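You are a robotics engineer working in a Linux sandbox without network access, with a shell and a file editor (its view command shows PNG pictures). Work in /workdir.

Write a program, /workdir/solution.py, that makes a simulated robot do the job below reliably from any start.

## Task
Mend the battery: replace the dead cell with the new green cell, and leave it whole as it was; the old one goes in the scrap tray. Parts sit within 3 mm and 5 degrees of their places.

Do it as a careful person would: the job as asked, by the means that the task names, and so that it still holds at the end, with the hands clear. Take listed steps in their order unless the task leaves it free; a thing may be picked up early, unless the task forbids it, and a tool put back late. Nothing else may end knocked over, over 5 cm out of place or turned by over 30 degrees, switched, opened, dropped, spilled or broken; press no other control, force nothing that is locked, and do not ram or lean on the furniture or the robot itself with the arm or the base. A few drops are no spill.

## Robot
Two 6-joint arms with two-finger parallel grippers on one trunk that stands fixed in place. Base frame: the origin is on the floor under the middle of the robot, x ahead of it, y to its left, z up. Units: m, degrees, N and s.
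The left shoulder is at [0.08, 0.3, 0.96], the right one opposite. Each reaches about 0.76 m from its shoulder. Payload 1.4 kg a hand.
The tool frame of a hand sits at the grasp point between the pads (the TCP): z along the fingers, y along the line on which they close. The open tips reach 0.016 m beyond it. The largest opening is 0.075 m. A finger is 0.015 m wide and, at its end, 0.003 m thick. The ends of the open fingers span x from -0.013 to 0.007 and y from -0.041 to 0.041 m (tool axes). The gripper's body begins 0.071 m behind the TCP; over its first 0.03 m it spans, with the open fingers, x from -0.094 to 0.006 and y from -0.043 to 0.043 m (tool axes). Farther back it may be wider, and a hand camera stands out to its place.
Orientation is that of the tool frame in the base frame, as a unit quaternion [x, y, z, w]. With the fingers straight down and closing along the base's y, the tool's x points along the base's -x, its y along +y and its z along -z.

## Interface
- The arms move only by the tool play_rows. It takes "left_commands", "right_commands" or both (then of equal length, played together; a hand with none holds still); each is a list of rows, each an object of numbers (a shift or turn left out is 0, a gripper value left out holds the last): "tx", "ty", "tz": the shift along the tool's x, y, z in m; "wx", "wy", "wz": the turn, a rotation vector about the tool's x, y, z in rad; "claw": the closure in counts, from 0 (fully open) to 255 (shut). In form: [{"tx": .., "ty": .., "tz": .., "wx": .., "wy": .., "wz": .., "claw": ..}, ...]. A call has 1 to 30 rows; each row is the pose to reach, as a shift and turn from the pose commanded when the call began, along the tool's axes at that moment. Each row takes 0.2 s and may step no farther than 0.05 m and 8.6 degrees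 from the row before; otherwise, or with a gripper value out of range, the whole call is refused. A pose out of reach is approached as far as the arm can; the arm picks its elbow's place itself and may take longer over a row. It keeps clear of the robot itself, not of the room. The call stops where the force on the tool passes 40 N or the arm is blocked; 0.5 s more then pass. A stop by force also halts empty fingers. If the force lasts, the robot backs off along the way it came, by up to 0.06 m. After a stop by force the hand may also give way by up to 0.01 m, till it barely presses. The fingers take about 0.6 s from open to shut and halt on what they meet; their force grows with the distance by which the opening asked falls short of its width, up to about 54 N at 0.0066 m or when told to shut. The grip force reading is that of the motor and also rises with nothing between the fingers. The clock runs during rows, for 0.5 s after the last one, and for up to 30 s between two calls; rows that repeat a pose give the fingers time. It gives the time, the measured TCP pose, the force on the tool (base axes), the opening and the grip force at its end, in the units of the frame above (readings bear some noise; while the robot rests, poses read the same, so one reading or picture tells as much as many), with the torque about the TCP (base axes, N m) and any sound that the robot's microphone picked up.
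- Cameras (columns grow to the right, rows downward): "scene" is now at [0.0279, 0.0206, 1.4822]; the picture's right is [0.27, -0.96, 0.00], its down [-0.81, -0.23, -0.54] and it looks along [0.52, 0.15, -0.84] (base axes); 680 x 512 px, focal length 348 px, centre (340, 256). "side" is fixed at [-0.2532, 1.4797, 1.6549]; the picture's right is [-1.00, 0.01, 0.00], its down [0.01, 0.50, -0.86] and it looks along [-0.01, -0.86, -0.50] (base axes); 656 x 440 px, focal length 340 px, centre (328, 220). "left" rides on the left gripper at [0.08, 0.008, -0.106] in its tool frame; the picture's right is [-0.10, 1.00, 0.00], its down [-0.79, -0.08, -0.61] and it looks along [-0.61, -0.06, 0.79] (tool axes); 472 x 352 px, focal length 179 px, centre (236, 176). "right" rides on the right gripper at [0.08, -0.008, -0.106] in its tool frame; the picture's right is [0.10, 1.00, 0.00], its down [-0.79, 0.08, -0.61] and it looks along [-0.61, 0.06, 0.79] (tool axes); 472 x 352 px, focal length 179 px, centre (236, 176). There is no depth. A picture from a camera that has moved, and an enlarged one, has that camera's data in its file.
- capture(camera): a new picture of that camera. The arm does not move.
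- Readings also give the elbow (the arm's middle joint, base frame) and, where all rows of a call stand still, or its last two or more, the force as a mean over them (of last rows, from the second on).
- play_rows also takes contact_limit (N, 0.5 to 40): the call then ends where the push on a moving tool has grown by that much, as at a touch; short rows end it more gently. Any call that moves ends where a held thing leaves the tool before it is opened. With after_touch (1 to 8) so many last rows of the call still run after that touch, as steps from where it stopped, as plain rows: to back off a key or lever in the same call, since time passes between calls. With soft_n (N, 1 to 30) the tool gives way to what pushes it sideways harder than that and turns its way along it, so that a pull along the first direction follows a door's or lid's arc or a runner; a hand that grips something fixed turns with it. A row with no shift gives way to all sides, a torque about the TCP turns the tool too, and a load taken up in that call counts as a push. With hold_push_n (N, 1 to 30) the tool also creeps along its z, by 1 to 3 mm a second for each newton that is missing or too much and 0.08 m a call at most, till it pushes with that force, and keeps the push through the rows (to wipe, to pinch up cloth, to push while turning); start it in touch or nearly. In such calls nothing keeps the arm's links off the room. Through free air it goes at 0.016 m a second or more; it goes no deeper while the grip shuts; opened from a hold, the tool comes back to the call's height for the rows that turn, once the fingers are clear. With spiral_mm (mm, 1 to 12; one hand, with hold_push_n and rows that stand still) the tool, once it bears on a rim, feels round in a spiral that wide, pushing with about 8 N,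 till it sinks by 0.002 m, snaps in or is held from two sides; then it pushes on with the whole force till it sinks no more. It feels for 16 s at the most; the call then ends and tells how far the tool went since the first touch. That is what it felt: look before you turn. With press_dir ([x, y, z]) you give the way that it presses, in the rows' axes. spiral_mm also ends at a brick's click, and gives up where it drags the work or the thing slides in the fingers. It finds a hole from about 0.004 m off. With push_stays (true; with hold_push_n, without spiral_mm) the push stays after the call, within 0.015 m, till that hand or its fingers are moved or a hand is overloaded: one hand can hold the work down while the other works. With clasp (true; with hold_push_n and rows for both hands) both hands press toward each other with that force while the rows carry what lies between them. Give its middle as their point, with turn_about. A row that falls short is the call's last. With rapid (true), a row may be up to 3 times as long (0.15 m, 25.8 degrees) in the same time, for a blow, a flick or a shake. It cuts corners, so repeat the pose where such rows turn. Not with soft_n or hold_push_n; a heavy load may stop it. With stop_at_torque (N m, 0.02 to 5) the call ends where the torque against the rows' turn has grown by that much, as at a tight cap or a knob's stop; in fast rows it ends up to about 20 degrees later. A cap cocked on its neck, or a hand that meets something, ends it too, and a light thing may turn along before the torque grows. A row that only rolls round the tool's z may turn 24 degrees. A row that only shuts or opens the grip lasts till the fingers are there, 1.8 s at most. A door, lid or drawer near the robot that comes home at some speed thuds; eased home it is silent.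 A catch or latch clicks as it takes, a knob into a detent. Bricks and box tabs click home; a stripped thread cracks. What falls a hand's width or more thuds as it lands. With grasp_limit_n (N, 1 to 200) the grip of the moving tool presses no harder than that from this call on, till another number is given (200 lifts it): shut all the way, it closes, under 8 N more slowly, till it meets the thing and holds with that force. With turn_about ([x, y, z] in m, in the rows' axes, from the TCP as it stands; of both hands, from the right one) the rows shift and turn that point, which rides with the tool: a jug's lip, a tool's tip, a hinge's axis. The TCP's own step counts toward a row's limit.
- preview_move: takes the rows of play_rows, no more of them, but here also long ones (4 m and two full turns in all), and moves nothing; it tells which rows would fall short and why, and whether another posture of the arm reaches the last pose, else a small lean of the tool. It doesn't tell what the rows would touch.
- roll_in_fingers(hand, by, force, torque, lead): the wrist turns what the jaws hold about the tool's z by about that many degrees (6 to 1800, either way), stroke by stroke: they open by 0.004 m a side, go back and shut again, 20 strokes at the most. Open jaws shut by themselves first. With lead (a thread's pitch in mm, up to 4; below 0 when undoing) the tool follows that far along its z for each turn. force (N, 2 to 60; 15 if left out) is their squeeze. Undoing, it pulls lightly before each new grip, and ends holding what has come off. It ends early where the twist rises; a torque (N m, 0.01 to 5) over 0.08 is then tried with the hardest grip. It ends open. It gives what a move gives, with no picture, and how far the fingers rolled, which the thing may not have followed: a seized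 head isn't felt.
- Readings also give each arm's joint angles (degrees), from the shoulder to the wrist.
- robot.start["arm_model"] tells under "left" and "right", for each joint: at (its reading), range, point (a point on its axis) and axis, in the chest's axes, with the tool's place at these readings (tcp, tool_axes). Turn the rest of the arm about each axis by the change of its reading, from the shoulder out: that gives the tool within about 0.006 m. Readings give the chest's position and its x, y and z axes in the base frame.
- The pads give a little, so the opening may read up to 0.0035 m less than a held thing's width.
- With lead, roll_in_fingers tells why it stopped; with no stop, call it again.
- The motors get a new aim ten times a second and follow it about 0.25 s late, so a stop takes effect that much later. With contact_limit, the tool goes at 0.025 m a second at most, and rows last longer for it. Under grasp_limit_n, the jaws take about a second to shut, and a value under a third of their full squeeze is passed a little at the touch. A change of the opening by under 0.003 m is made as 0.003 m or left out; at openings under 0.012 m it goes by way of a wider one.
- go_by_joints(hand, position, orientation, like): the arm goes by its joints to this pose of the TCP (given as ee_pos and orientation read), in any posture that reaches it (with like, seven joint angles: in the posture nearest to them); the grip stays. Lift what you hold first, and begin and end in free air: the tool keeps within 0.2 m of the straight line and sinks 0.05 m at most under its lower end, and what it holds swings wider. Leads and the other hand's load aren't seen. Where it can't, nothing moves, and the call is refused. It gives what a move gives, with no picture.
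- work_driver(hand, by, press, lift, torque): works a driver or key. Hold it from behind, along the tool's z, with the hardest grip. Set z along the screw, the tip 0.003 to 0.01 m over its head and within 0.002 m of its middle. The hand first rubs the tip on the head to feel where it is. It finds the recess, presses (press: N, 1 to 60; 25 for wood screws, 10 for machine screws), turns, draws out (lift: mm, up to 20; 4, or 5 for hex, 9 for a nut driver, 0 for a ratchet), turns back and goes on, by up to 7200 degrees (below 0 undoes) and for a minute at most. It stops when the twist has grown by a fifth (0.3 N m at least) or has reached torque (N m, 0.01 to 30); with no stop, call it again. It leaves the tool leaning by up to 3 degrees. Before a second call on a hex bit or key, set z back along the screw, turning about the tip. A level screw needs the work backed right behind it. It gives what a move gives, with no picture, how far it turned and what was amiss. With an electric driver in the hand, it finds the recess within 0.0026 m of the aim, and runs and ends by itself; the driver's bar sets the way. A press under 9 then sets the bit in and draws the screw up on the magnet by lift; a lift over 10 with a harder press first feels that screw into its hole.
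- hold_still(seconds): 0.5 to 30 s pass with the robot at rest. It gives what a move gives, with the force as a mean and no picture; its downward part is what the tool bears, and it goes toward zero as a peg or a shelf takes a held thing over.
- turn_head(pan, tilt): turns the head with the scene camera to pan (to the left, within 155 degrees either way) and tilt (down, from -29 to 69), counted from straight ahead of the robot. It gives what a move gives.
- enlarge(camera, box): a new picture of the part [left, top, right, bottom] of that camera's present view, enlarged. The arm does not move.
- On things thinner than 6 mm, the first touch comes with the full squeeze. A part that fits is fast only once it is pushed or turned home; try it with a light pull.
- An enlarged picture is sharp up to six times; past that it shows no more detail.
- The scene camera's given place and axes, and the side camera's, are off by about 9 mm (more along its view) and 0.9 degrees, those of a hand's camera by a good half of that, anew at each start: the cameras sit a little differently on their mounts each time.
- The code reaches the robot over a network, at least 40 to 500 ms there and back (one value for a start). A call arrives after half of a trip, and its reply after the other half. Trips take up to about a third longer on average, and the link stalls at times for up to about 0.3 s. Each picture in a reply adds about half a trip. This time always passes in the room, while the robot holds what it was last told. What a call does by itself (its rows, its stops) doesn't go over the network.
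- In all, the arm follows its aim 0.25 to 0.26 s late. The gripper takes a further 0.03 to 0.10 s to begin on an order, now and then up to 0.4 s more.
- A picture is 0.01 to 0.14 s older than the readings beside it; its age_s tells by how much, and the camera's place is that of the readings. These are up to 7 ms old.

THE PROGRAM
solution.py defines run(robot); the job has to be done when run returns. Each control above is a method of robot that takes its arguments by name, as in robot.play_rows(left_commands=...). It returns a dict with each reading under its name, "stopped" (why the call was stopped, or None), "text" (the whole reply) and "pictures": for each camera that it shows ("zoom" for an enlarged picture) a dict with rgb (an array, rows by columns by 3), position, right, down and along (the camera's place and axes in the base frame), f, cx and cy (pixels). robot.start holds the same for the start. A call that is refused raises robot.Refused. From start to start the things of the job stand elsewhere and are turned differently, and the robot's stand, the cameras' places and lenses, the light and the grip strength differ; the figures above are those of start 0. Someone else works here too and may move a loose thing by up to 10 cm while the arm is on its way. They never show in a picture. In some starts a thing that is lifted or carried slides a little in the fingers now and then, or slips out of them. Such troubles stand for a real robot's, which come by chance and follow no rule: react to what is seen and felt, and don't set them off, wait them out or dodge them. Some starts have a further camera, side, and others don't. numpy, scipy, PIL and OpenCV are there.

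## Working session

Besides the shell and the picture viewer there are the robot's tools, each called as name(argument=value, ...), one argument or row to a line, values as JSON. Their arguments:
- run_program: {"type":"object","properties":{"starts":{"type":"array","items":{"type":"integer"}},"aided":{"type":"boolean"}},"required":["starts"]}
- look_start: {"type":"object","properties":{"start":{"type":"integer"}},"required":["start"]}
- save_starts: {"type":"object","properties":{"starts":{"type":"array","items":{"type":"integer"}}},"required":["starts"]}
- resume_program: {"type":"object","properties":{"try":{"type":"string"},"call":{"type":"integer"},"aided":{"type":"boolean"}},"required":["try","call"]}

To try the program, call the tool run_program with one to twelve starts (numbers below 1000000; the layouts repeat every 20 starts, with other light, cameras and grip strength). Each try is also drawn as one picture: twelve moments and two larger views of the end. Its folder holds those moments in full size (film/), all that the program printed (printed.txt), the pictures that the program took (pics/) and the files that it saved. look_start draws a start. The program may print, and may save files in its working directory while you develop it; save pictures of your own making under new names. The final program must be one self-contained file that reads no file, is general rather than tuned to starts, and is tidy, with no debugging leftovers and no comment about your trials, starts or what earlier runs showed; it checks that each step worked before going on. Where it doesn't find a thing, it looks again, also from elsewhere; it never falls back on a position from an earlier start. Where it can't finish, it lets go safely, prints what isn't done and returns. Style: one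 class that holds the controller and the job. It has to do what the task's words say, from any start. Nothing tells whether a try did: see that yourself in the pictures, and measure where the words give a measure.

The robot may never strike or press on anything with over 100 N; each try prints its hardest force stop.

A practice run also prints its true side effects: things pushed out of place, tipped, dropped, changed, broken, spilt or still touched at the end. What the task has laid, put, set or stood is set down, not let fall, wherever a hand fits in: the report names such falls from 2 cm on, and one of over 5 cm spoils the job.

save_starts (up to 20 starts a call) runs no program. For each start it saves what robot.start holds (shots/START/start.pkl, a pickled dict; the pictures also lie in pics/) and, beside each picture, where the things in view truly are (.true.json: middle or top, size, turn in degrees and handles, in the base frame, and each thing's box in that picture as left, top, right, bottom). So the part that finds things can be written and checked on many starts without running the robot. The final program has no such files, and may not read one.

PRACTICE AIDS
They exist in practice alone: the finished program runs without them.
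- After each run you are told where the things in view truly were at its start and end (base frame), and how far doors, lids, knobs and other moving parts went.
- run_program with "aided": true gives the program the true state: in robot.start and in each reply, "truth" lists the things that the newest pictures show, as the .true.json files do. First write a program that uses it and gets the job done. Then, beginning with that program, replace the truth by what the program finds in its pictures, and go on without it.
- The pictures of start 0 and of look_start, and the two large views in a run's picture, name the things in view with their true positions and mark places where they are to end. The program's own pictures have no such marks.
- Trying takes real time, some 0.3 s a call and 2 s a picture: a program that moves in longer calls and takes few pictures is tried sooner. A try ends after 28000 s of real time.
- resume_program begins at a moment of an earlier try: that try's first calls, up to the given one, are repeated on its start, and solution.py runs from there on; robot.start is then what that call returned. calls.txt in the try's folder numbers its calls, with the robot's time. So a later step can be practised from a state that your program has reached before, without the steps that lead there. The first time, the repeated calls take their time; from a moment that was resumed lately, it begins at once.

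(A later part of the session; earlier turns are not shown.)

run_program(
  starts=[71,84,85,86,87,88,89,90,91,92,93,94],
)

```text
start 71: the program ran to its end; ended at 457 s after 309 calls; force stops 0; side effects: none; picture: runs/032_start71/film.png
truly, at the start (base frame, m): battery shell middle [0.577, 0.253, 0.755], turned -53.0 degrees; green cell middle [0.421, 0.158, 0.749], turned -71.0 degrees; black battery cover middle [0.568, 0.265, 0.766], turned -53.0 degrees; scrap tray top [0.55, 0.103, 0.744], turned 46.0 degrees; cradle middle [0.334, 0.299, 0.747], turned -45.0 degrees; blue bumper middle [0.212, 0.404, 0.747], turned -45.0 degrees; red bumper middle [0.18, 0.437, 0.747], turned -45.0 degrees; red controller card middle [0.294, 0.502, 0.786], turned -45.0 degrees; yellow bumper middle [0.147, 0.47, 0.747], turned -45.0 degrees; white dust filter middle [0.253, 0.543, 0.79], turned -45.0 degrees; fan rack middle [0.253, 0.543, 0.75], turned -45.0 degrees; green bumper middle [0.115, 0.502, 0.747], turned -45.0 degrees; case fan middle [0.215, 0.581, 0.781], turned -45.0 degrees; scrap tray middle [0.55, 0.103, 0.752], turned 46.0 degrees
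truly, at the end (base frame, m): battery shell middle [0.583, 0.255, 0.755], turned -52.0 degrees; green cell middle [0.57, 0.264, 0.757], turned -52.0 degrees; black battery cover middle [0.574, 0.267, 0.766], turned -52.0 degrees; dead cell middle [0.552, 0.105, 0.753], turned -164.0 degrees; scrap tray top [0.55, 0.103, 0.744], turned 46.0 degrees; red controller card middle [0.294, 0.502, 0.786], turned -45.0 degrees; white dust filter middle [0.253, 0.543, 0.79], turned -45.0 degrees; blue bumper middle [0.212, 0.404, 0.747], turned -45.0 degrees; red bumper middle [0.18, 0.437, 0.747], turned -45.0 degrees; yellow bumper middle [0.147, 0.47, 0.747], turned -45.0 degrees; case fan middle [0.215, 0.581, 0.781], turned -45.0 degrees; green bumper middle [0.115, 0.502, 0.747], turned -45.0 degrees; fan rack middle [0.253, 0.543, 0.75], turned -45.0 degrees; cradle middle [0.334, 0.299, 0.747], turned -45.0 degrees; drive store base middle [0.066, 0.702, 0.814], turned -45.0 degrees; top bar middle [0.144, 0.78, 0.753], turned -45.0 degrees
Trouble: the battery is not where it should be
Trouble: the clamp strip is not where it should be
The battery is mended, and the dead cell is in the scrap tray.

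start 84: the program ran to its end; ended at 391 s after 333 calls; force stops 0; side effects: none; picture: runs/032_start84/film.png
truly, at the start (base frame, m): battery shell middle [0.509, 0.28, 0.755], turned -26.0 degrees; green cell middle [0.42, 0.152, 0.749], turned -10.0 degrees; black battery cover middle [0.496, 0.287, 0.766], turned -26.0 degrees; scrap tray top [0.499, 0.03, 0.744], turned 108.0 degrees; red controller card middle [0.294, 0.431, 0.786], turned -45.0 degrees; cradle middle [0.334, 0.228, 0.747], turned -45.0 degrees; blue bumper middle [0.212, 0.334, 0.747], turned -45.0 degrees; white dust filter middle [0.253, 0.472, 0.79], turned -45.0 degrees; red bumper middle [0.18, 0.366, 0.747], turned -45.0 degrees; fan rack middle [0.253, 0.472, 0.75], turned -45.0 degrees; yellow bumper middle [0.147, 0.399, 0.747], turned -45.0 degrees; case fan middle [0.215, 0.511, 0.781], turned -45.0 degrees; scrap tray middle [0.499, 0.03, 0.752], turned 108.0 degrees; green bumper middle [0.115, 0.431, 0.747], turned -45.0 degrees; black knurled nut middle [0.053, 0.476, 0.748], turned -45.0 degrees
truly, at the end (base frame, m): battery shell middle [0.514, 0.282, 0.755], turned -26.0 degrees; green cell middle [0.499, 0.284, 0.757], turned -26.0 degrees; black battery cover middle [0.501, 0.289, 0.766], turned -26.0 degrees; dead cell middle [0.501, 0.029, 0.753], turned -72.0 degrees; scrap tray top [0.499, 0.03, 0.744], turned 108.0 degrees; red controller card middle [0.294, 0.431, 0.786], turned -45.0 degrees; white dust filter middle [0.253, 0.472, 0.79], turned -45.0 degrees; case fan middle [0.215, 0.511, 0.781], turned -45.0 degrees; fan rack middle [0.253, 0.472, 0.75], turned -45.0 degrees; red bumper middle [0.18, 0.366, 0.747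], turned -45.0 degrees; yellow bumper middle [0.147, 0.399, 0.747], turned -45.0 degrees; blue bumper middle [0.212, 0.334, 0.747], turned -45.0 degrees; green bumper middle [0.115, 0.431, 0.747], turned -45.0 degrees; black knurled nut middle [0.053, 0.476, 0.748], turned -45.0 degrees; cradle middle [0.334, 0.228, 0.747], turned -45.0 degrees; drive store base middle [0.066, 0.631, 0.814], turned -45.0 degrees
Trouble: the battery is not where it should be
Trouble: the battery is not where it should be
The battery is mended, and the dead cell is in the scrap tray.

start 85: the program ran to its end; ended at 142 s after 109 calls; force stops 8, the hardest at 45 N; side effects: none; picture: runs/032_start85/film.png
truly, at the start (base frame, m): battery shell middle [0.492, 0.226, 0.755], turned -51.0 degrees; green cell middle [0.34, 0.167, 0.753], turned -140.0 degrees; black battery cover middle [0.483, 0.237, 0.766], turned -51.0 degrees; scrap tray top [0.647, 0.059, 0.744], turned -165.0 degrees; red controller card middle [0.365, 0.361, 0.786], turned -45.0 degrees; white dust filter middle [0.324, 0.402, 0.79], turned -45.0 degrees; case fan middle [0.286, 0.44, 0.781], turned -45.0 degrees; red bumper middle [0.25, 0.296, 0.747], turned -45.0 degrees; blue bumper middle [0.283, 0.263, 0.747], turned -45.0 degrees; yellow bumper middle [0.218, 0.328, 0.747], turned -45.0 degrees; green bumper middle [0.185, 0.361, 0.747], turned -45.0 degrees; fan rack middle [0.324, 0.402, 0.75], turned -45.0 degrees; cradle middle [0.385, 0.187, 0.747], turned -57.0 degrees; black knurled nut middle [0.124, 0.405, 0.748], turned -45.0 degrees; drive store base middle [0.136, 0.561, 0.814], turned -45.0 degrees; top bar middle [0.214, 0.639, 0.753], turned -45.0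 degrees
truly, at the end (base frame, m): battery shell middle [0.499, 0.122, 0.755], turned -73.0 degrees; green cell middle [0.34, 0.167, 0.753], turned -140.0 degrees; black battery cover middle [0.495, 0.136, 0.766], turned -73.0 degrees; scrap tray top [0.647, 0.059, 0.744], turned -165.0 degrees; case fan middle [0.286, 0.44, 0.781], turned -45.0 degrees; white dust filter middle [0.324, 0.402, 0.79], turned -45.0 degrees; green bumper middle [0.185, 0.361, 0.747], turned -45.0 degrees; black knurled nut middle [0.124, 0.405, 0.748], turned -45.0 degrees; red controller card middle [0.365, 0.361, 0.786], turned -45.0 degrees; yellow bumper middle [0.218, 0.328, 0.747], turned -45.0 degrees; fan rack middle [0.324, 0.402, 0.75], turned -45.0 degrees; drive store base middle [0.136, 0.561, 0.814], turned -45.0 degrees; red bumper middle [0.25, 0.296, 0.747], turned -45.0 degrees; blue bumper middle [0.283, 0.263, 0.747], turned -45.0 degrees; top bar middle [0.214, 0.639, 0.753], turned -45.0 degrees; green banded hard disk middle [0.029, 0.711, 0.796], turned -45.0 degrees
Trouble: the left arm was stopped: stopped in row 6 (left hand): the force on the tool passed its limit at 44 N (the readings are from after the stop); the commanded pose is now the measured one
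Trouble: the left arm was stopped: stopped in row 2 (left hand): the force on the tool passed its limit at 42 N (the readings are from after the stop); the commanded pose is now the measured one
Trouble: the left arm was stopped: stopped in row 2 (left hand): the force on the tool passed its limit at 43 N (the readings are from after the stop); the commanded pose is now the measured one
Trouble: the left arm was stopped: stopped in row 2 (left hand): the force on the tool passed its limit at 44 N (the readings are from after the stop); the commanded pose is now the measured one
Trouble: the left arm was stopped: stopped in row 2 (left hand): the force on the tool passed its limit at 43 N (the readings are from after the stop); the commanded pose is now the measured one
Trouble: the left arm was stopped: stopped in row 3 (left hand): the force on the tool passed its limit at 44 N (the readings are from after the stop); the commanded pose is now the measured one
Trouble: the left arm was stopped: stopped in row 3 (left hand): the force on the tool passed its limit at 45 N (the readings are from after the stop); the commanded pose is now the measured one
Trouble: the left arm was stopped: stopped in row 5 (left hand): the force on the tool passed its limit at 43 N (the readings are from after the stop); the commanded pose is now the measured one
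Not done: taking the cover off; taking the clamp strip off; putting the dead cell in the scrap tray; putting the new cell in; fitting the clamp strip; fitting the cover; putting the battery back in its place; the last check

start 86: the program ran to its end; ended at 348 s after 272 calls; force stops 0; side effects: none; picture: runs/032_start86/film.png
truly, at the start (base frame, m): battery shell middle [0.449, 0.251, 0.755], turned -21.0 degrees; green cell middle [0.395, 0.041, 0.749], turned -23.0 degrees; black battery cover middle [0.435, 0.256, 0.766], turned -21.0 degrees; scrap tray top [0.557, -0.072, 0.744], turned -45.0 degrees; cradle middle [0.264, 0.228, 0.747], turned -45.0 degrees; red controller card middle [0.224, 0.431, 0.786], turned -45.0 degrees; white dust filter middle [0.182, 0.472, 0.79], turned -45.0 degrees; red bumper middle [0.109, 0.366, 0.747], turned -45.0 degrees; fan rack middle [0.182, 0.472, 0.75], turned -45.0 degrees; yellow bumper middle [0.076, 0.399, 0.747], turned -45.0 degrees; case fan middle [0.144, 0.511, 0.781], turned -45.0 degrees; scrap tray middle [0.557, -0.072, 0.752], turned -45.0 degrees; green bumper middle [0.044, 0.431, 0.747], turned -45.0 degrees; leaflet middle [0.726, 0.356, 0.873], turned -49.0 degrees
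truly, at the end (base frame, m): battery shell middle [0.453, 0.248, 0.755], turned -21.0 degrees; black battery cover middle [0.439, 0.254, 0.766], turned -21.0 degrees; dead cell middle [0.559, -0.075, 0.753], turned -30.0 degrees; scrap tray top [0.557, -0.072, 0.744], turned -45.0 degrees; red controller card middle [0.224, 0.431, 0.786], turned -45.0 degrees; white dust filter middle [0.182, 0.472, 0.79], turned -45.0 degrees; case fan middle [0.144, 0.511, 0.781], turned -45.0 degrees; fan rack middle [0.182, 0.472, 0.75], turned -45.0 degrees; red bumper middle [0.109, 0.366, 0.747], turned -45.0 degrees; yellow bumper middle [0.076, 0.399, 0.747], turned -45.0 degrees; green bumper middle [0.044, 0.431, 0.747], turned -45.0 degrees; cradle middle [0.264, 0.228, 0.747], turned -45.0 degrees; drive store base middle [-0.005, 0.631, 0.814], turned -45.0 degrees; top bar middle [0.073, 0.709, 0.753], turned -45.0 degrees; scrap tray middle [0.557, -0.072, 0.752], turned -45.0 degrees; leaflet middle [0.21, 0.846, 0.873], turned -45.0 degrees
The battery is mended, and the dead cell is in the scrap tray.

start 87: the program ran to its end; ended at 421 s after 286 calls; force stops 0; side effects: none; picture: runs/032_start87/film.png
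truly, at the start (base frame, m): battery shell middle [0.528, 0.181, 0.755], turned -56.0 degrees; green cell middle [0.49, 0.105, 0.749], turned -52.0 degrees; black battery cover middle [0.519, 0.193, 0.766], turned -56.0 degrees; scrap tray top [0.593, -0.107, 0.744], turned -45.0 degrees; case fan middle [0.18, 0.475, 0.781], turned -45.0 degrees; white dust filter middle [0.218, 0.437, 0.79], turned -45.0 degrees; red controller card middle [0.259, 0.396, 0.786], turned -45.0 degrees; fan rack middle [0.218, 0.437, 0.75], turned -45.0 degrees; cradle middle [0.299, 0.193, 0.747], turned -45.0 degrees; yellow bumper middle [0.112, 0.363, 0.747], turned -45.0 degrees; green bumper middle [0.079, 0.396, 0.747], turned -45.0 degrees; red bumper middle [0.144, 0.331, 0.747], turned -45.0 degrees; blue bumper middle [0.177, 0.298, 0.747], turned -45.0 degrees; drive store base middle [0.03, 0.596, 0.814], turned -45.0 degrees; top bar middle [0.108, 0.674, 0.753], turned -45.0 degrees; leaflet middle [0.245, 0.811, 0.873], turned -45.0 degrees
truly, at the end (base frame, m): battery shell middle [0.523, 0.177, 0.755], turned -57.0 degrees; black battery cover middle [0.514, 0.189, 0.766], turned -57.0 degrees; dead cell middle [0.596, -0.111, 0.753], turned -30.0 degrees; scrap tray top [0.593, -0.108, 0.744], turned -45.0 degrees; red controller card middle [0.259, 0.396, 0.786], turned -45.0 degrees; white dust filter middle [0.218, 0.437, 0.79], turned -45.0 degrees; case fan middle [0.18, 0.475, 0.781], turned -45.0 degrees; fan rack middle [0.218, 0.437, 0.75], turned -45.0 degrees; red bumper middle [0.144, 0.331, 0.747], turned -45.0 degrees; yellow bumper middle [0.112, 0.363, 0.747], turned -45.0 degrees; blue bumper middle [0.177, 0.298, 0.747], turned -45.0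 degrees; green bumper middle [0.079, 0.396, 0.747], turned -45.0 degrees; drive store base middle [0.03, 0.596, 0.814], turned -45.0 degrees; cradle middle [0.299, 0.193, 0.747], turned -45.0 degrees; top bar middle [0.108, 0.674, 0.753], turned -45.0 degrees; leaflet middle [0.245, 0.811, 0.873], turned -45.0 degrees
Trouble: the clamp strip is not where it should be
The battery is mended, and the dead cell is in the scrap tray.

start 88: the program ran to its end; ended at 421 s after 294 calls; force stops 0; side effects: none; picture: runs/032_start88/film.png
truly, at the start (base frame, m): battery shell middle [0.579, 0.296, 0.755], turned -39.0 degrees; green cell middle [0.437, 0.161, 0.749], turned -140.0 degrees; black battery cover middle [0.568, 0.306, 0.766], turned -39.0 degrees; scrap tray top [0.633, 0.06, 0.744], turned -95.0 degrees; red controller card middle [0.33, 0.467, 0.786], turned -45.0 degrees; cradle middle [0.37, 0.264, 0.747], turned -45.0 degrees; blue bumper middle [0.247, 0.369, 0.747], turned -45.0 degrees; red bumper middle [0.215, 0.402, 0.747], turned -45.0 degrees; white dust filter middle [0.289, 0.508, 0.79], turned -45.0 degrees; fan rack middle [0.289, 0.508, 0.75], turned -45.0 degrees; yellow bumper middle [0.182, 0.434, 0.747], turned -45.0 degrees; case fan middle [0.25, 0.546, 0.781], turned -45.0 degrees; green bumper middle [0.15, 0.467, 0.747], turned -45.0 degrees; black knurled nut middle [0.088, 0.511, 0.748], turned -45.0 degrees; scrap tray middle [0.633, 0.06, 0.752], turned -95.0 degrees
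truly, at the end (base frame, m): battery shell middle [0.576, 0.3, 0.755], turned -39.0 degrees; green cell middle [0.561, 0.306, 0.757], turned -39.0 degrees; black battery cover middle [0.564, 0.31, 0.766], turned -39.0 degrees; dead cell middle [0.636, 0.076, 0.753], turned -50.0 degrees; scrap tray top [0.633, 0.06, 0.744], turned -95.0 degrees; white dust filter middle [0.289, 0.508, 0.79], turned -45.0 degrees; red controller card middle [0.33, 0.467, 0.786], turned -45.0 degrees; case fan middle [0.25, 0.546, 0.781], turned -45.0 degrees; yellow bumper middle [0.182, 0.434, 0.747], turned -45.0 degrees; red bumper middle [0.215, 0.402, 0.747], turned -45.0 degrees; green bumper middle [0.15, 0.467, 0.747], turned -45.0 degrees; blue bumper middle [0.247, 0.369, 0.747], turned -45.0 degrees; fan rack middle [0.289, 0.508, 0.75], turned -45.0 degrees; cradle middle [0.37, 0.264, 0.747], turned -45.0 degrees; drive store base middle [0.101, 0.667, 0.814], turned -45.0 degrees; top bar middle [0.179, 0.745, 0.753], turned -45.0 degrees
Trouble: the battery is not where it should be
The battery is mended, and the dead cell is in the scrap tray.

start 89: the program ran to its end; ended at 373 s after 276 calls; force stops 0; side effects: none; picture: runs/032_start89/film.png
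truly, at the start (base frame, m): battery shell middle [0.457, 0.257, 0.755], turned -58.0 degrees; green cell middle [0.489, 0.016, 0.749], turned -131.0 degrees; black battery cover middle [0.449, 0.269, 0.766], turned -58.0 degrees; scrap tray top [0.627, 0.095, 0.744], turned 169.0 degrees; red controller card middle [0.294, 0.431, 0.786], turned -45.0 degrees; cradle middle [0.334, 0.228, 0.747], turned -45.0 degrees; blue bumper middle [0.212, 0.334, 0.747], turned -45.0 degrees; red bumper middle [0.18, 0.366, 0.747], turned -45.0 degrees; white dust filter middle [0.253, 0.472, 0.79], turned -45.0 degrees; yellow bumper middle [0.147, 0.399, 0.747], turned -45.0 degrees; fan rack middle [0.253, 0.472, 0.75], turned -45.0 degrees; case fan middle [0.215, 0.511, 0.781], turned -45.0 degrees; green bumper middle [0.115, 0.431, 0.747], turned -45.0 degrees; scrap tray middle [0.627, 0.095, 0.752], turned 169.0 degrees
truly, at the end (base frame, m): battery shell middle [0.458, 0.261, 0.755], turned -58.0 degrees; green cell middle [0.446, 0.271, 0.757], turned -58.0 degrees; black battery cover middle [0.451, 0.273, 0.766], turned -58.0 degrees; dead cell middle [0.634, 0.095, 0.753], turned -10.0 degrees; scrap tray top [0.627, 0.095, 0.744], turned 169.0 degrees; red controller card middle [0.294, 0.431, 0.786], turned -45.0 degrees; white dust filter middle [0.253, 0.472, 0.79], turned -45.0 degrees; case fan middle [0.215, 0.511, 0.781], turned -45.0 degrees; fan rack middle [0.253, 0.472, 0.75], turned -45.0 degrees; red bumper middle [0.18, 0.366, 0.747], turned -45.0 degrees; yellow bumper middle [0.147, 0.399, 0.747], turned -45.0 degrees; blue bumper middle [0.212, 0.334, 0.747], turned -45.0 degrees; green bumper middle [0.115, 0.431, 0.747], turned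 -45.0 degrees; cradle middle [0.334, 0.228, 0.747], turned -45.0 degrees; drive store base middle [0.066, 0.631, 0.814], turned -45.0 degrees; top bar middle [0.144, 0.709, 0.753], turned -45.0 degrees
The battery is mended, and the dead cell is in the scrap tray.

start 90: the program ran to its end; ended at 409 s after 298 calls; force stops 0; side effects: none; picture: runs/032_start90/film.png
truly, at the start (base frame, m): battery shell middle [0.507, 0.261, 0.755], turned -35.0 degrees; green cell middle [0.438, 0.086, 0.749], turned 63.0 degrees; black battery cover middle [0.494, 0.27, 0.766], turned -35.0 degrees; scrap tray top [0.622, 0.024, 0.744], turned -2.0 degrees; cradle middle [0.334, 0.228, 0.747], turned -45.0 degrees; red controller card middle [0.294, 0.431, 0.786], turned -45.0 degrees; blue bumper middle [0.212, 0.334, 0.747], turned -45.0 degrees; red bumper middle [0.18, 0.366, 0.747], turned -45.0 degrees; white dust filter middle [0.253, 0.472, 0.79], turned -45.0 degrees; yellow bumper middle [0.147, 0.399, 0.747], turned -45.0 degrees; fan rack middle [0.253, 0.472, 0.75], turned -45.0 degrees; case fan middle [0.215, 0.511, 0.781], turned -45.0 degrees; green bumper middle [0.115, 0.431, 0.747], turned -45.0 degrees; scrap tray middle [0.622, 0.024, 0.752], turned -2.0 degrees
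truly, at the end (base frame, m): battery shell middle [0.537, 0.221, 0.755], turned -92.0 degrees; green cell middle [0.534, 0.305, 0.757], turned -92.0 degrees; green cell middle [0.438, 0.086, 0.749], turned 63.0 degrees; green cell middle [0.53, 0.166, 0.757], turned -92.0 degrees; white clamp strip middle [0.491, 0.175, 0.746], turned -90.0 degrees; black battery cover middle [0.431, 0.288, 0.758], turned 89.0 degrees; dead cell middle [0.532, 0.236, 0.757], turned -92.0 degrees; scrap tray top [0.622, 0.024, 0.744], turned -2.0 degrees; red controller card middle [0.294, 0.431, 0.786], turned -45.0 degrees; white dust filter middle [0.253, 0.472, 0.79], turned -45.0 degrees; case fan middle [0.215, 0.511, 0.781], turned -45.0 degrees; fan rack middle [0.253, 0.472, 0.75], turned -45.0 degrees; yellow bumper middle [0.147, 0.399, 0.747], turned -45.0 degrees; red bumper middle [0.18, 0.366, 0.747], turned -45.0 degrees; green bumper middle [0.115, 0.431, 0.747], turned -45.0 degrees; blue bumper middle [0.212, 0.334, 0.747], turned -45.0 degrees
Trouble: the battery is not where it should be
Trouble: the battery is not where it should be
Trouble: the clamp strip did not come off
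Trouble: the battery is not where it should be
Trouble: the battery is not where it should be
Trouble: the battery is not where it should be
Trouble: the battery is not where it should be
Trouble: the battery is not where it should be
Trouble: the battery is not where it should be
Not done: taking the clamp strip off; putting the dead cell in the scrap tray; putting the new cell in; fitting the clamp strip; fitting the cover; putting the battery back in its place; the last check

start 91: the program ran to its end; ended at 437 s after 305 calls; force stops 0; side effects: none; picture: runs/032_start91/film.png
truly, at the start (base frame, m): battery shell middle [0.577, 0.253, 0.755], turned -53.0 degrees; green cell middle [0.421, 0.158, 0.749], turned -71.0 degrees; black battery cover middle [0.568, 0.265, 0.766], turned -53.0 degrees; scrap tray top [0.55, 0.103, 0.744], turned 46.0 degrees; cradle middle [0.334, 0.299, 0.747], turned -45.0 degrees; blue bumper middle [0.212, 0.404, 0.747], turned -45.0 degrees; red controller card middle [0.294, 0.502, 0.786], turned -45.0 degrees; red bumper middle [0.18, 0.437, 0.747], turned -45.0 degrees; white dust filter middle [0.253, 0.543, 0.79], turned -45.0 degrees; scrap tray middle [0.55, 0.103, 0.752], turned 46.0 degrees; yellow bumper middle [0.147, 0.47, 0.747], turned -45.0 degrees; fan rack middle [0.253, 0.543, 0.75], turned -45.0 degrees; green bumper middle [0.115, 0.502, 0.747], turned -45.0 degrees; case fan middle [0.215, 0.581, 0.781], turned -45.0 degrees
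truly, at the end (base frame, m): battery shell middle [0.58, 0.255, 0.755], turned -52.0 degrees; black battery cover middle [0.571, 0.267, 0.766], turned -52.0 degrees; dead cell middle [0.553, 0.103, 0.753], turned 16.0 degrees; scrap tray top [0.55, 0.103, 0.744], turned 46.0 degrees; red controller card middle [0.294, 0.502, 0.786], turned -45.0 degrees; white dust filter middle [0.253, 0.543, 0.79], turned -45.0 degrees; red bumper middle [0.18, 0.437, 0.747], turned -45.0 degrees; blue bumper middle [0.212, 0.404, 0.747], turned -45.0 degrees; yellow bumper middle [0.147, 0.47, 0.747], turned -45.0 degrees; case fan middle [0.215, 0.581, 0.781], turned -45.0 degrees; green bumper middle [0.115, 0.502, 0.747], turned -45.0 degrees; fan rack middle [0.253, 0.543, 0.75], turned -45.0 degrees; cradle middle [0.334, 0.299, 0.747], turned -45.0 degrees; drive store base middle [0.066, 0.702, 0.814], turned -45.0 degrees; top bar middle [0.144, 0.78, 0.753], turned -45.0 degrees
The battery is mended, and the dead cell is in the scrap tray.

start 92: the program ran to its end; ended at 385 s after 267 calls; force stops 0; side effects: none; picture: runs/032_start92/film.png
truly, at the start (base frame, m): battery shell middle [0.463, 0.17, 0.755], turned -29.0 degrees; green cell middle [0.442, 0.027, 0.749], turned -130.0 degrees; black battery cover middle [0.45, 0.177, 0.766], turned -29.0 degrees; scrap tray top [0.593, -0.107, 0.744], turned -45.0 degrees; cradle middle [0.299, 0.193, 0.747], turned -45.0 degrees; red controller card middle [0.259, 0.396, 0.786], turned -45.0 degrees; blue bumper middle [0.177, 0.298, 0.747], turned -45.0 degrees; white dust filter middle [0.218, 0.437, 0.79], turned -45.0 degrees; fan rack middle [0.218, 0.437, 0.75], turned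 -45.0 degrees; yellow bumper middle [0.112, 0.363, 0.747], turned -45.0 degrees; case fan middle [0.18, 0.475, 0.781], turned -45.0 degrees; leaflet middle [0.615, 0.333, 0.873], turned -40.0 degrees; green bumper middle [0.079, 0.396, 0.747], turned -45.0 degrees; scrap tray middle [0.593, -0.107, 0.752], turned -45.0 degrees
truly, at the end (base frame, m): battery shell middle [0.465, 0.168, 0.755], turned -29.0 degrees; green cell middle [0.449, 0.17, 0.757], turned -29.0 degrees; black battery cover middle [0.451, 0.176, 0.766], turned -29.0 degrees; dead cell middle [0.599, -0.103, 0.753], turned -29.0 degrees; scrap tray top [0.593, -0.108, 0.744], turned -45.0 degrees; red controller card middle [0.259, 0.396, 0.786], turned -45.0 degrees; white dust filter middle [0.218, 0.437, 0.79], turned -45.0 degrees; case fan middle [0.18, 0.475, 0.781], turned -45.0 degrees; fan rack middle [0.218, 0.437, 0.75], turned -45.0 degrees; yellow bumper middle [0.112, 0.363, 0.747], turned -45.0 degrees; blue bumper middle [0.177, 0.298, 0.747], turned -45.0 degrees; green bumper middle [0.079, 0.396, 0.747], turned -45.0 degrees; drive store base middle [0.03, 0.596, 0.814], turned -45.0 degrees; cradle middle [0.299, 0.193, 0.747], turned -45.0 degrees; top bar middle [0.108, 0.674, 0.753], turned -45.0 degrees; leaflet middle [0.245, 0.811, 0.873], turned -45.0 degrees
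The battery is mended, and the dead cell is in the scrap tray.

start 93: the program ran to its end; ended at 356 s after 265 calls; force stops 0; side effects: none; picture: runs/032_start93/film.png
truly, at the start (base frame, m): battery shell middle [0.543, 0.16, 0.755], turned -31.0 degrees; green cell middle [0.356, 0.156, 0.749], turned -17.0 degrees; black battery cover middle [0.53, 0.168, 0.766], turned -31.0 degrees; scrap tray top [0.435, 0.047, 0.744], turned -145.0 degrees; cradle middle [0.264, 0.228, 0.747], turned -45.0 degrees; scrap tray middle [0.435, 0.047, 0.752], turned -145.0 degrees; red controller card middle [0.224, 0.431, 0.786], turned -45.0 degrees; white dust filter middle [0.182, 0.472, 0.79], turned -45.0 degrees; red bumper middle [0.109, 0.366, 0.747], turned -45.0 degrees; fan rack middle [0.182, 0.472, 0.75], turned -45.0 degrees; yellow bumper middle [0.076, 0.399, 0.747], turned -45.0 degrees; case fan middle [0.144, 0.511, 0.781], turned -45.0 degrees; green bumper middle [0.044, 0.431, 0.747], turned -45.0 degrees; leaflet middle [0.674, 0.385, 0.873], turned -28.0 degrees
truly, at the end (base frame, m): battery shell middle [0.538, 0.155, 0.755], turned -31.0 degrees; black battery cover middle [0.526, 0.162, 0.766], turned -31.0 degrees; dead cell middle [0.435, 0.047, 0.753], turned 35.0 degrees; scrap tray top [0.435, 0.047, 0.744], turned -145.0 degrees; red controller card middle [0.224, 0.431, 0.786], turned -45.0 degrees; white dust filter middle [0.182, 0.472, 0.79], turned -45.0 degrees; case fan middle [0.144, 0.511, 0.781], turned -45.0 degrees; fan rack middle [0.182, 0.472, 0.75], turned -45.0 degrees; red bumper middle [0.109, 0.366, 0.747], turned -45.0 degrees; yellow bumper middle [0.076, 0.399, 0.747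], turned -45.0 degrees; green bumper middle [0.044, 0.431, 0.747], turned -45.0 degrees; cradle middle [0.264, 0.228, 0.747], turned -45.0 degrees; black knurled nut middle [-0.018, 0.476, 0.748], turned -45.0 degrees; scrap tray middle [0.435, 0.047, 0.752], turned -145.0 degrees; drive store base middle [-0.005, 0.631, 0.814], turned -45.0 degrees; top bar middle [0.073, 0.709, 0.753], turned -45.0 degrees
The battery is mended, and the dead cell is in the scrap tray.

start 94: the program ran to its end; ended at 412 s after 290 calls; force stops 0; side effects: none; picture: runs/032_start94/film.png
truly, at the start (base frame, m): battery shell middle [0.39, 0.313, 0.755], turned -32.0 degrees; green cell middle [0.202, 0.307, 0.749], turned -138.0 degrees; black battery cover middle [0.378, 0.321, 0.766], turned -32.0 degrees; scrap tray top [0.538, 0.153, 0.744], turned -133.0 degrees; red controller card middle [0.224, 0.431, 0.786], turned -45.0 degrees; white dust filter middle [0.182, 0.472, 0.79], turned -45.0 degrees; case fan middle [0.144, 0.511, 0.781], turned -45.0 degrees; fan rack middle [0.182, 0.472, 0.75], turned -45.0 degrees; red bumper middle [0.109, 0.366, 0.747], turned -45.0 degrees; cradle middle [0.264, 0.228, 0.747], turned -45.0 degrees; yellow bumper middle [0.076, 0.399, 0.747], turned -45.0 degrees; green bumper middle [0.044, 0.431, 0.747], turned -45.0 degrees; scrap tray middle [0.538, 0.153, 0.752], turned -133.0 degrees; top bar middle [0.073, 0.709, 0.753], turned -45.0 degrees; drive store base middle [-0.005, 0.631, 0.814], turned -45.0 degrees; leaflet middle [0.21, 0.846, 0.873], turned -45.0 degrees
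truly, at the end (base frame, m): battery shell middle [0.387, 0.312, 0.755], turned -31.0 degrees; black battery cover middle [0.374, 0.32, 0.766], turned -32.0 degrees; dead cell middle [0.537, 0.153, 0.753], turned 47.0 degrees; scrap tray top [0.538, 0.154, 0.744], turned -133.0 degrees; red controller card middle [0.224, 0.431, 0.786], turned -45.0 degrees; white dust filter middle [0.182, 0.472, 0.79], turned -45.0 degrees; case fan middle [0.144, 0.511, 0.781], turned -45.0 degrees; fan rack middle [0.182, 0.472, 0.75], turned -45.0 degrees; red bumper middle [0.109, 0.366, 0.747], turned -45.0 degrees; yellow bumper middle [0.076, 0.399, 0.747], turned -45.0 degrees; green bumper middle [0.044, 0.431, 0.747], turned -45.0 degrees; cradle middle [0.264, 0.228, 0.747], turned -45.0 degrees; drive store base middle [-0.005, 0.631, 0.814], turned -45.0 degrees; top bar middle [0.073, 0.709, 0.753], turned -45.0 degrees; leaflet middle [0.21, 0.846, 0.873], turned -45.0 degrees
The battery is mended, and the dead cell is in the scrap tray.
```

```bash
cd /workdir; ls; ls runs | tail -30; wc -l src/*
```

```text
a.txt
b.txt
col.py
dbg.py
dbg2.py
dev.py
dv.py
e1.py
e10.py
e11.py
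e2.py
e3.py
e4.py
e5.py
e6.py
e7.py
e8.py
e9.py
ed.py
faults.txt
latest.pkl
lib0.py
mk.sh
mklatest.py
model.py
mont.py
pics
prof
runs
shots
sim.py
sim.txt
simall.sh
solution.py
src
src_old
src_v1
src_v2
src_v3
src_v4
start0
states
t1.py
t10.py
t11.py
t12.py
t13.py
t14.py
t15.py
t16.py
t17.py
t18.py
t19.py
t2.py
t20.py
t21.py
t3.py
t31.py
t32.py
t33.py
t34.py
t35.py
t36.py
t37.py
t38.py
t39.py
t4.py
t40.py
t41.py
t42.py
t43.py
t44.py
t45.py
t46.py
t47.py
t48.py
t49.py
t5.py
t6.py
t7.py
t8.py
t9.py
tmp_a.png
tmp_m.png
tmp_m2.png
tmp_map.png
tmp_map11.png
tmp_map31.png
tmp_w0.png
tmp_w1.png
tmp_w2.png
tmp_w3.png
topmap.py
v
vis.py
x0.py
x1.py
x2.py
x3.py
x4.py
x9.py
030_start60
030_start65
030_start68
030_start69
030_start70
030_start72
031_start71
031_start73
031_start74
031_start75
031_start76
031_start77
031_start78
031_start79
031_start80
031_start81
031_start82
031_start83
032_start71
032_start84
032_start85
032_start86
032_start87
032_start88
032_start89
032_start90
032_start91
032_start92
032_start93
032_start94
  502 src/a_head.py
  428 src/b_core.py
  217 src/c_plan.py
  162 src/d_move.py
  236 src/e_job.py
 1545 total
```

```bash
cd /workdir; cat src/d_move.py
```

```text
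    # ------------------------------------------------------------ moving

    def angles_for(self, arm, p, R):
        """The joint readings at which the tool truly has this pose (or poses), and how far they fall short."""
        axes = R @ arm.tool.axes.T
        angles, short = inverse(arm.chain, p - axes @ arm.tool.at - arm.base.p, axes)
        return angles - arm.joints.errors, short

    def play(self, arm, rows, **options):
        """Plays rows, and checks that they ran through and that what the hand held is still in it."""
        reply = self.note(self.robot.play_rows(**{arm.hand + "_commands": rows}, **options))
        load = self.load_of(arm)
        if load and arm.width < arm.grasp.breadth - 0.007:
            self.lay(load, load.p, yaw_of(load.R))
            load.known = False
            raise RuntimeError(f"the {load.name} slipped out of the fingers")
        if reply["stopped"] and not options.get("spiral_mm"):
            raise RuntimeError(f"the {arm.hand} arm was stopped: {reply['stopped']}")

    def move(self, arm, p, R=None, step=0.025):
        """Takes the tool to a pose along a straight line."""
        angles, short = self.angles_for(arm, p, arm.tool.R if R is None else R)
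        if short > 0.015:
            raise RuntimeError(f"the {arm.hand} arm does not reach that far")
        shift, swing = forward(arm.chain, angles)[0] - arm.p, angles - arm.joints.angles
        turning = np.degrees(abs(swing[0]) + abs(swing[1:4].sum()) + np.abs(swing[4:]).sum())
        count = int(np.ceil(max(np.linalg.norm(shift) / step, turning / 7.5, 1)))
        shares = np.arange(1, min(count, 30) + 1)[:, None] / count
        axes = forward(arm.chain, arm.joints.angles + shares * swing)[1]
        self.play(arm, [dict(zip(("tx", "ty", "tz", "wx", "wy", "wz"), row.tolist()))
                        for row in np.c_[shares * shift @ arm.R, turn_of(arm.R.T @ axes)]])
        if count > 30:
            self.move(arm, p, R, step)

    def settle(self, arm, p, R, within, step=0.025):
        """Moves till the readings say that the tool is there, in spite of the joints' friction."""
        for _ in range(4):
            self.move(arm, p, R, step)
            error = np.linalg.norm(np.r_[arm.tool.p - p, 0.06 * turn_of(R.T @ arm.tool.R)])
            if error < within:
                return
        if error > within + 0.004:
            raise RuntimeError(f"the {arm.hand} hand does not get to its place")

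    def travel(self, arm, p, R):
        """Takes the tool and its load to a pose: up, across and down, by the shortest and lowest way that is clear."""
        for point, axes in self.way_to(arm, p, R):
            self.move(arm, point, axes)

    def rise(self, arm, by, step=0.01):
        self.move(arm, arm.tool.p + by * UP, step=step)

    def carry(self, thing, p, R, how, **options):
        """Takes a held thing to a pose in one of the ways above."""
        axes = R @ thing.axes.T
        how(self.holder_of(thing), p - axes @ thing.at, axes, **options)

    def grip(self, arm, opening):
        self.play(arm, [{"claw": claw_for(opening)}] * 2)

    def push_down(self, arm, force, **options):
        self.play(arm, [{}] * 8, hold_push_n=force, press_dir=(-UP @ arm.R).tolist(), **options)

    def parked(self, arm):
        return np.linalg.norm(arm.tool.p - PARKS[arm.hand][0]) < 0.04

    def park(self, *arms):
        for arm in arms:
            if not self.parked(arm):
                self.travel(arm, *PARKS[arm.hand])

    # ------------------------------------------------------------ handling

    def clasp(self, thing, grasp):
        """Shuts the fingers on a thing, after two looks at it on the way down."""
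        arm, whole = grasp.arm, self.whole_of(thing)

        def pose(above):
            return thing.p + thing.R @ grasp.at + above * UP, thing.R @ grasp.axes

        self.grip(arm, grasp.opening)
        self.travel(arm, *pose(0.06))
        if not arm.aligned:
            self.align_eye(arm, whole)
        self.look([whole], arm)
        self.settle(arm, *pose(0.022), 0.003)
        self.look([whole], arm)
        self.settle(arm, *pose(0), 0.0018, step=0.008)
        if whole is self.shell and not self.home:
            self.home = whole.p, yaw_of(whole.R)
        hold = grasp.squared or grasp
        off = (((arm.tool.p - thing.p) @ thing.R - hold.at) @ hold.axes) * [1, 0, 1]
        arm.grasp = SimpleNamespace(**{**vars(hold), "at": hold.at + hold.axes @ off})
        self.grip(arm, 0)
        if not -0.005 < arm.width - grasp.breadth < 0.004:
            raise RuntimeError(f"the fingers did not close on the {thing.name}")

    def take_hold(self, thing, arm):
        """From now on the thing goes with the hand."""
        R = arm.tool.R @ arm.grasp.axes.T
        self.put(thing, arm.tool, arm.tool.p - R @ arm.grasp.at, R, HELD)
        thing.fast = False

    def pick_up(self, thing, grasp):
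        self.park(*[arm for arm in self.arms if arm is not grasp.arm])
        self.failed.append(grasp.name)
        self.clasp(thing, grasp)
        self.failed.pop()
        self.take_hold(thing, grasp.arm)
        self.rise(grasp.arm, 0.022, step=0.003)
        self.look_round(grasp.arm)

    def let_go(self, arm):
        """Opens the fingers, and draws them up clear of what they held."""
        self.grip(arm, arm.grasp.opening)
        arm.grasp = None
        self.rise(arm, 0.055)

    def set_down(self, thing, p, R, container=None):
        """Carries a held thing to a pose on the bench or in a container, lets go of it there and looks at it."""
        arm, above = self.holder_of(thing), 0.04 if container else 0.02
        if container:
            at, axes = (p - container.p) @ container.R, container.R.T @ R
        self.carry(thing, p + above * UP, R, self.travel)
        self.look_round(arm)
        if container:
            p, R = container.p + container.R @ at, container.R @ axes
        self.carry(thing, p + 0.008 * UP, R, self.move, step=0.006)
        self.carry(thing, p - 0.003 * UP, R, self.move, step=0.004)
        if thing.p[2] > p[2] + 0.002:
            self.carry(thing, p - 0.003 * UP, R, self.move, step=0.004)
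        self.lay(thing, thing.p, yaw_of(thing.R))
        self.let_go(arm)
        self.look([thing], arm)

    def fetch(self, thing, goals, seating=False):
        """Gets a thing into a hand that can take it to one of the goals, and returns that goal."""
        for _ in range(8):
            grasp, p, R, direct = self.plan(thing, goals, seating)
            if not self.holder_of(thing):
                self.pick_up(thing, grasp)
            elif direct:
                return p, R
            else:
                self.set_down(thing, p, R)
        raise RuntimeError(f"the {thing.name} does not come to lie the right way")

    def set_aside(self, thing, reserved=()):
        """Lays a thing on free bench, if it can be away from the poses that are reserved for the battery."""
        spots = self.spots_for(thing, 0.018, range(-180, 180, 30), 8) if thing.rest else self.spots_for(thing, 0.01)
        for p, R in reserved:
            spots.cost += 10 * (np.abs((spots.p - p) @ R)[:, :2] < (0.22, 0.09)).all(1)
        self.set_down(thing, *self.fetch(thing, spots))

    def make_room(self, thing):
        """Moves the loose parts that keep the fingers from a thing."""
        grasps = self.grasps_on(thing)
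        for other in (self.strip, self.cover):
            if other is not thing and other.parent is None and not self.holder_of(thing) and (
                    self.grasp_costs(thing, grasps, [other]).min() + 8 < self.grasp_costs(thing, grasps).min()):
                self.set_aside(other)
```

```bash
cd /workdir; cat src/e_job.py
```

```text
    # ------------------------------------------------------------ the steps of the job

    def survey(self):
        """Finds the things, sets the left hand's camera right and maps the bench."""
        self.park(*self.arms)
        if not self.shell.known:
            self.find(self.shell)
        if not self.left.aligned:
            way = unit((self.shell.p - self.left.chain.points[0]) * [1, 1, 0])
            self.travel(self.left, self.shell.p - 0.06 * way + 0.13 * UP, poise(np.degrees(np.arctan2(way[1], way[0])), 10))
            self.align_eye(self.left, self.shell)
            self.chart(self.look([self.shell], self.left)[1])
        for thing in (self.tray, self.new_cell):
            if not thing.known:
                self.find(thing)
        self.park(*self.arms)
        self.chart(self.shoot("left"))
        self.chart(self.shoot("scene", bench_grid(MAP.mean((0, 1)), 0.3, 0.3, TABLE_Z).reshape(-1, 3)))

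    def free_new_cell(self):
        """Lays the new cell in the open if it is hard to get at, or takes up the room that the battery needs."""
        cell, before = self.new_cell, self.snapshot()
        self.put(cell, self.shell, *self.seat_of(cell), SEATED)
        wanted = self.work_spots()
        self.restore(before)
        if (self.holder_of(cell) or self.grasp_costs(cell, self.grasps_on(cell)).min() > 2
                or self.work_spots().cost.min(initial=np.inf) > wanted.cost.min(initial=np.inf) + 3):
            self.set_aside(cell, [(wanted.p[i], wanted.R[i]) for i in np.argsort(wanted.cost)[:1]])

    def bring_battery(self):
        """Moves the battery to where both hands can work on it, unless it lies well enough."""
        spots, p, R = self.work_spots(), self.shell.p, self.shell.R
        here = self.work_cost(p[None], R[None])[0] + self.parking_cost(p, R)
        if not (self.battery_lies_flat() and here < spots.cost.min(initial=np.inf) + 3):
            self.set_down(self.shell, *self.fetch(self.shell, spots))

    def pull_off(self, part):
        """Pulls a part out of its catches with the left hand, while the right one holds the shell down."""
        press, grasp = self.press_grasp(), self.grasp_on(part, self.left, *part.pull)

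        def press_pose(above):
            return self.shell.p + self.shell.R @ press.at + above * UP, self.shell.R @ press.axes

        self.park(self.left)
        self.grip(self.right, 0.04)
        self.travel(self.right, *press_pose(0.07))
        if not self.right.aligned:
            self.align_eye(self.right, self.shell)
        self.look([self.shell], self.right)
        self.grip(self.right, 0)
        self.clasp(part, grasp)
        self.settle(self.right, *press_pose(0.006), 0.0025)
        self.push_down(self.right, 22, push_stays=True)
        self.sounds, p, R = "", self.left.tool.p, self.left.tool.R
        try:
            for stroke in (1, 2):
                if "pop" not in self.sounds:
                    peel = turn(-np.radians(3 * stroke) * self.shell.R[:, 1])
                    self.move(self.left, self.left.tool.p + 0.015 * UP, peel @ R, step=0.002)
        finally:
            if "pop" in self.sounds:
                self.take_hold(part, self.left)
        if part.fast:
            self.move(self.left, p, R, step=0.003)
            raise RuntimeError(f"the {part.name} did not come off")
        self.rise(self.right, 0.04)
        self.park(self.right)
        self.rise(self.left, 0.03)
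        self.loosen(self.shell, NUDGED)
        self.look_round(self.left)

    def take_off(self, part):
        """Takes the cover or the strip off the battery and lays it aside."""
        if part.fast:
            self.make_room(part)
            self.bring_battery()
            self.pull_off(part)
        if part.parent:
            self.set_aside(part)

    def scrap_dead_cell(self):
        if not self.dead_cell:
            self.park(*self.arms)
            self.sort_cells(self.look([self.shell]))
        cell = self.dead_cell
        if not self.in_tray(cell):
            self.make_room(cell)
            self.set_down(cell, *self.fetch(cell, self.spots_in_tray(cell)), self.tray)
        if not self.in_tray(cell):
            raise RuntimeError("the dead cell is not in the tray")

    def sits(self, part, arm):
        """Looks whether a part lies down in its seat: it is measured to, or the pictures suit that just as well."""
        views, before = self.look([part, self.shell], arm), self.snapshot()
        if (np.abs(self.off_seat(part)) < (0.004, 0.003, 0.0025)).all():
            return True
        free = self.score(part, self.fit(views, [part, self.shell], 0.004))
        self.restore(before)
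        self.put(part, self.shell, *self.seat_of(part), SEATED)
        seated = self.score(part, self.fit(views, [self.shell], 0.004))
        self.restore(before)
        return seated > free - 0.05

    def seat(self, part):
        """Brings a held part in line over its seat, lowers it and presses it in. Tells whether it went home."""
        arm, self.sounds = self.holder_of(part), ""
        self.look([part, self.shell], arm)
        for _ in range(6):
            self.carry(part, *self.seat_of(part, part.hover), self.move, step=0.008)
            self.look([part, self.shell], arm, untouched=self.shell)
            off = self.off_seat(part)
            if np.abs(off[:, :2]).max() < 0.001 and np.ptp(off[:, 2]) < 0.003:
                break
        for above in np.arange(part.hover - 0.004, -0.0055, -0.004):
            self.carry(part, *self.seat_of(part, above), self.move, step=0.002)
        for push in part.pushes + [None]:
            if "snap" in self.sounds if part.pull else self.sits(part, arm):
                return True
            if push:
                self.push_down(arm, **push)
        self.rise(arm, 0.01, step=0.003)
        self.carry(part, *self.seat_of(part, 0.04), self.move, step=0.008)
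        return False

    def put_in(self, part):
        """Puts a part into its seat; the strip and the cover have to snap home."""
        if not part.fast:
            self.make_room(part)
            p, R = self.seat_of(part)
            self.fetch(part, SimpleNamespace(p=p[None], R=R[None], cost=np.zeros(1)), seating=True)
            arm = self.holder_of(part)
            self.carry(part, *self.seat_of(part, 0.04), self.travel)
            if not any(self.seat(part) for _ in range(3)):
                raise RuntimeError(f"the {part.name} does not go home")
            self.put(part, self.shell, *self.seat_of(part), LOOSE)
            part.fast = bool(part.pull)
        else:
            arm = self.left
            self.clasp(part, self.grasp_on(part, arm))
            self.push_down(arm, 30)
        self.let_go(arm)
        if not self.sits(part, arm):
            raise RuntimeError(f"the {part.name} does not sit in its place")
        self.put(part, self.shell, *self.seat_of(part), SEATED)

    def put_battery_back(self):
        """Takes the battery to the free spot that is nearest to where it lay, unless it lies there still."""
        (p, yaw), shell = self.home, self.shell
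        if not self.battery_lies_flat() or np.linalg.norm(shell.p - p) > 0.03 or abs(wrap(yaw_of(shell.R) - yaw)) > 12:
            spots = self.spots_for(shell, 0.003, yaw + np.array([-8, 0, 8]), 2)
            spots.cost = np.linalg.norm(spots.p - p, axis=1) / 0.004 + np.abs(wrap(yaw_of(spots.R) - yaw)) / 4
            near = np.argsort(spots.cost)[:250]
            self.set_down(shell, *self.fetch(shell, SimpleNamespace(p=spots.p[near], R=spots.R[near], cost=spots.cost[near])))

    def finish(self):
        """Takes the hands clear and looks the work over."""
        self.park(*self.arms)
        self.look([self.shell, self.cover])
        self.look([self.tray, self.dead_cell])
        self.scrap_dead_cell()
        self.park(*self.arms)

    def recover(self):
        """After a step that failed: frees the hands of what they did not lift, and finds what has gone astray."""
        for arm in self.arms[::-1]:
            load = self.load_of(arm)
            if load:
                self.grip(arm, 0)
            elif arm.grasp:
                self.let_go(arm)
            if arm.tool.p[2] < TABLE_Z + 0.06:
                self.rise(arm, 0.04)
        for thing in self.things:
            thing.known |= thing.fast
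            if thing.seen and not thing.known and not self.holder_of(thing):
                expected = corners_of([thing])
                self.find(thing)
                if np.abs(corners_of([thing]) - expected).max() < 0.004:
                    self.least_score = max(self.least_score - 0.1, 0.25)  # It was only hard to see.
        for thing in self.things:
            if self.holder_of(thing) and not thing.known:
                thing.known = True
                self.set_aside(thing)

    def persist(self, step):
        """Tries a step a few times, putting things right in between, and tells whether it worked."""
        self.least_score = FAIR_SCORE
        for attempt in range(7):
            try:
                if attempt:
                    self.recover()
                step()
                return True
            except (RuntimeError, self.robot.Refused) as trouble:
                print(f"Trouble: {trouble}")
        return False

    def stand_down(self):
        """Puts down what the hands hold, on a free spot or else right below, and takes them clear."""
        def unload(arm):
            if self.load_of(arm):
                self.set_aside(self.load_of(arm))

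        def release(arm):
            load = self.load_of(arm)
            if load:
                for _ in range(3):
                    self.push_down(arm, 6)
                self.lay(load, load.p, yaw_of(load.R))
            if arm.grasp:
                self.let_go(arm)

        for step, arm in product((unload, release, self.park), self.arms[::-1]):
            try:
                step(arm)
            except (RuntimeError, self.robot.Refused) as trouble:
                print(f"Trouble: {trouble}")

    def mend(self):
        steps = [("finding the things", self.survey),
                 ("getting at the new cell", self.free_new_cell),
                 ("taking the cover off", lambda: self.take_off(self.cover)),
                 ("taking the clamp strip off", lambda: self.take_off(self.strip)),
                 ("putting the dead cell in the scrap tray", self.scrap_dead_cell),
                 ("putting the new cell in", lambda: self.put_in(self.new_cell)),
                 ("fitting the clamp strip", lambda: self.put_in(self.strip)),
                 ("fitting the cover", lambda: self.put_in(self.cover)),
                 ("putting the battery back in its place", self.put_battery_back),
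                 ("the last check", self.finish)]
        for number, (_, step) in enumerate(steps):
            if not self.persist(step):
                self.stand_down()
                print("Not done: " + "; ".join(name for name, _ in steps[number:]))
                return
        print("The battery is mended, and the dead cell is in the scrap tray.")
```

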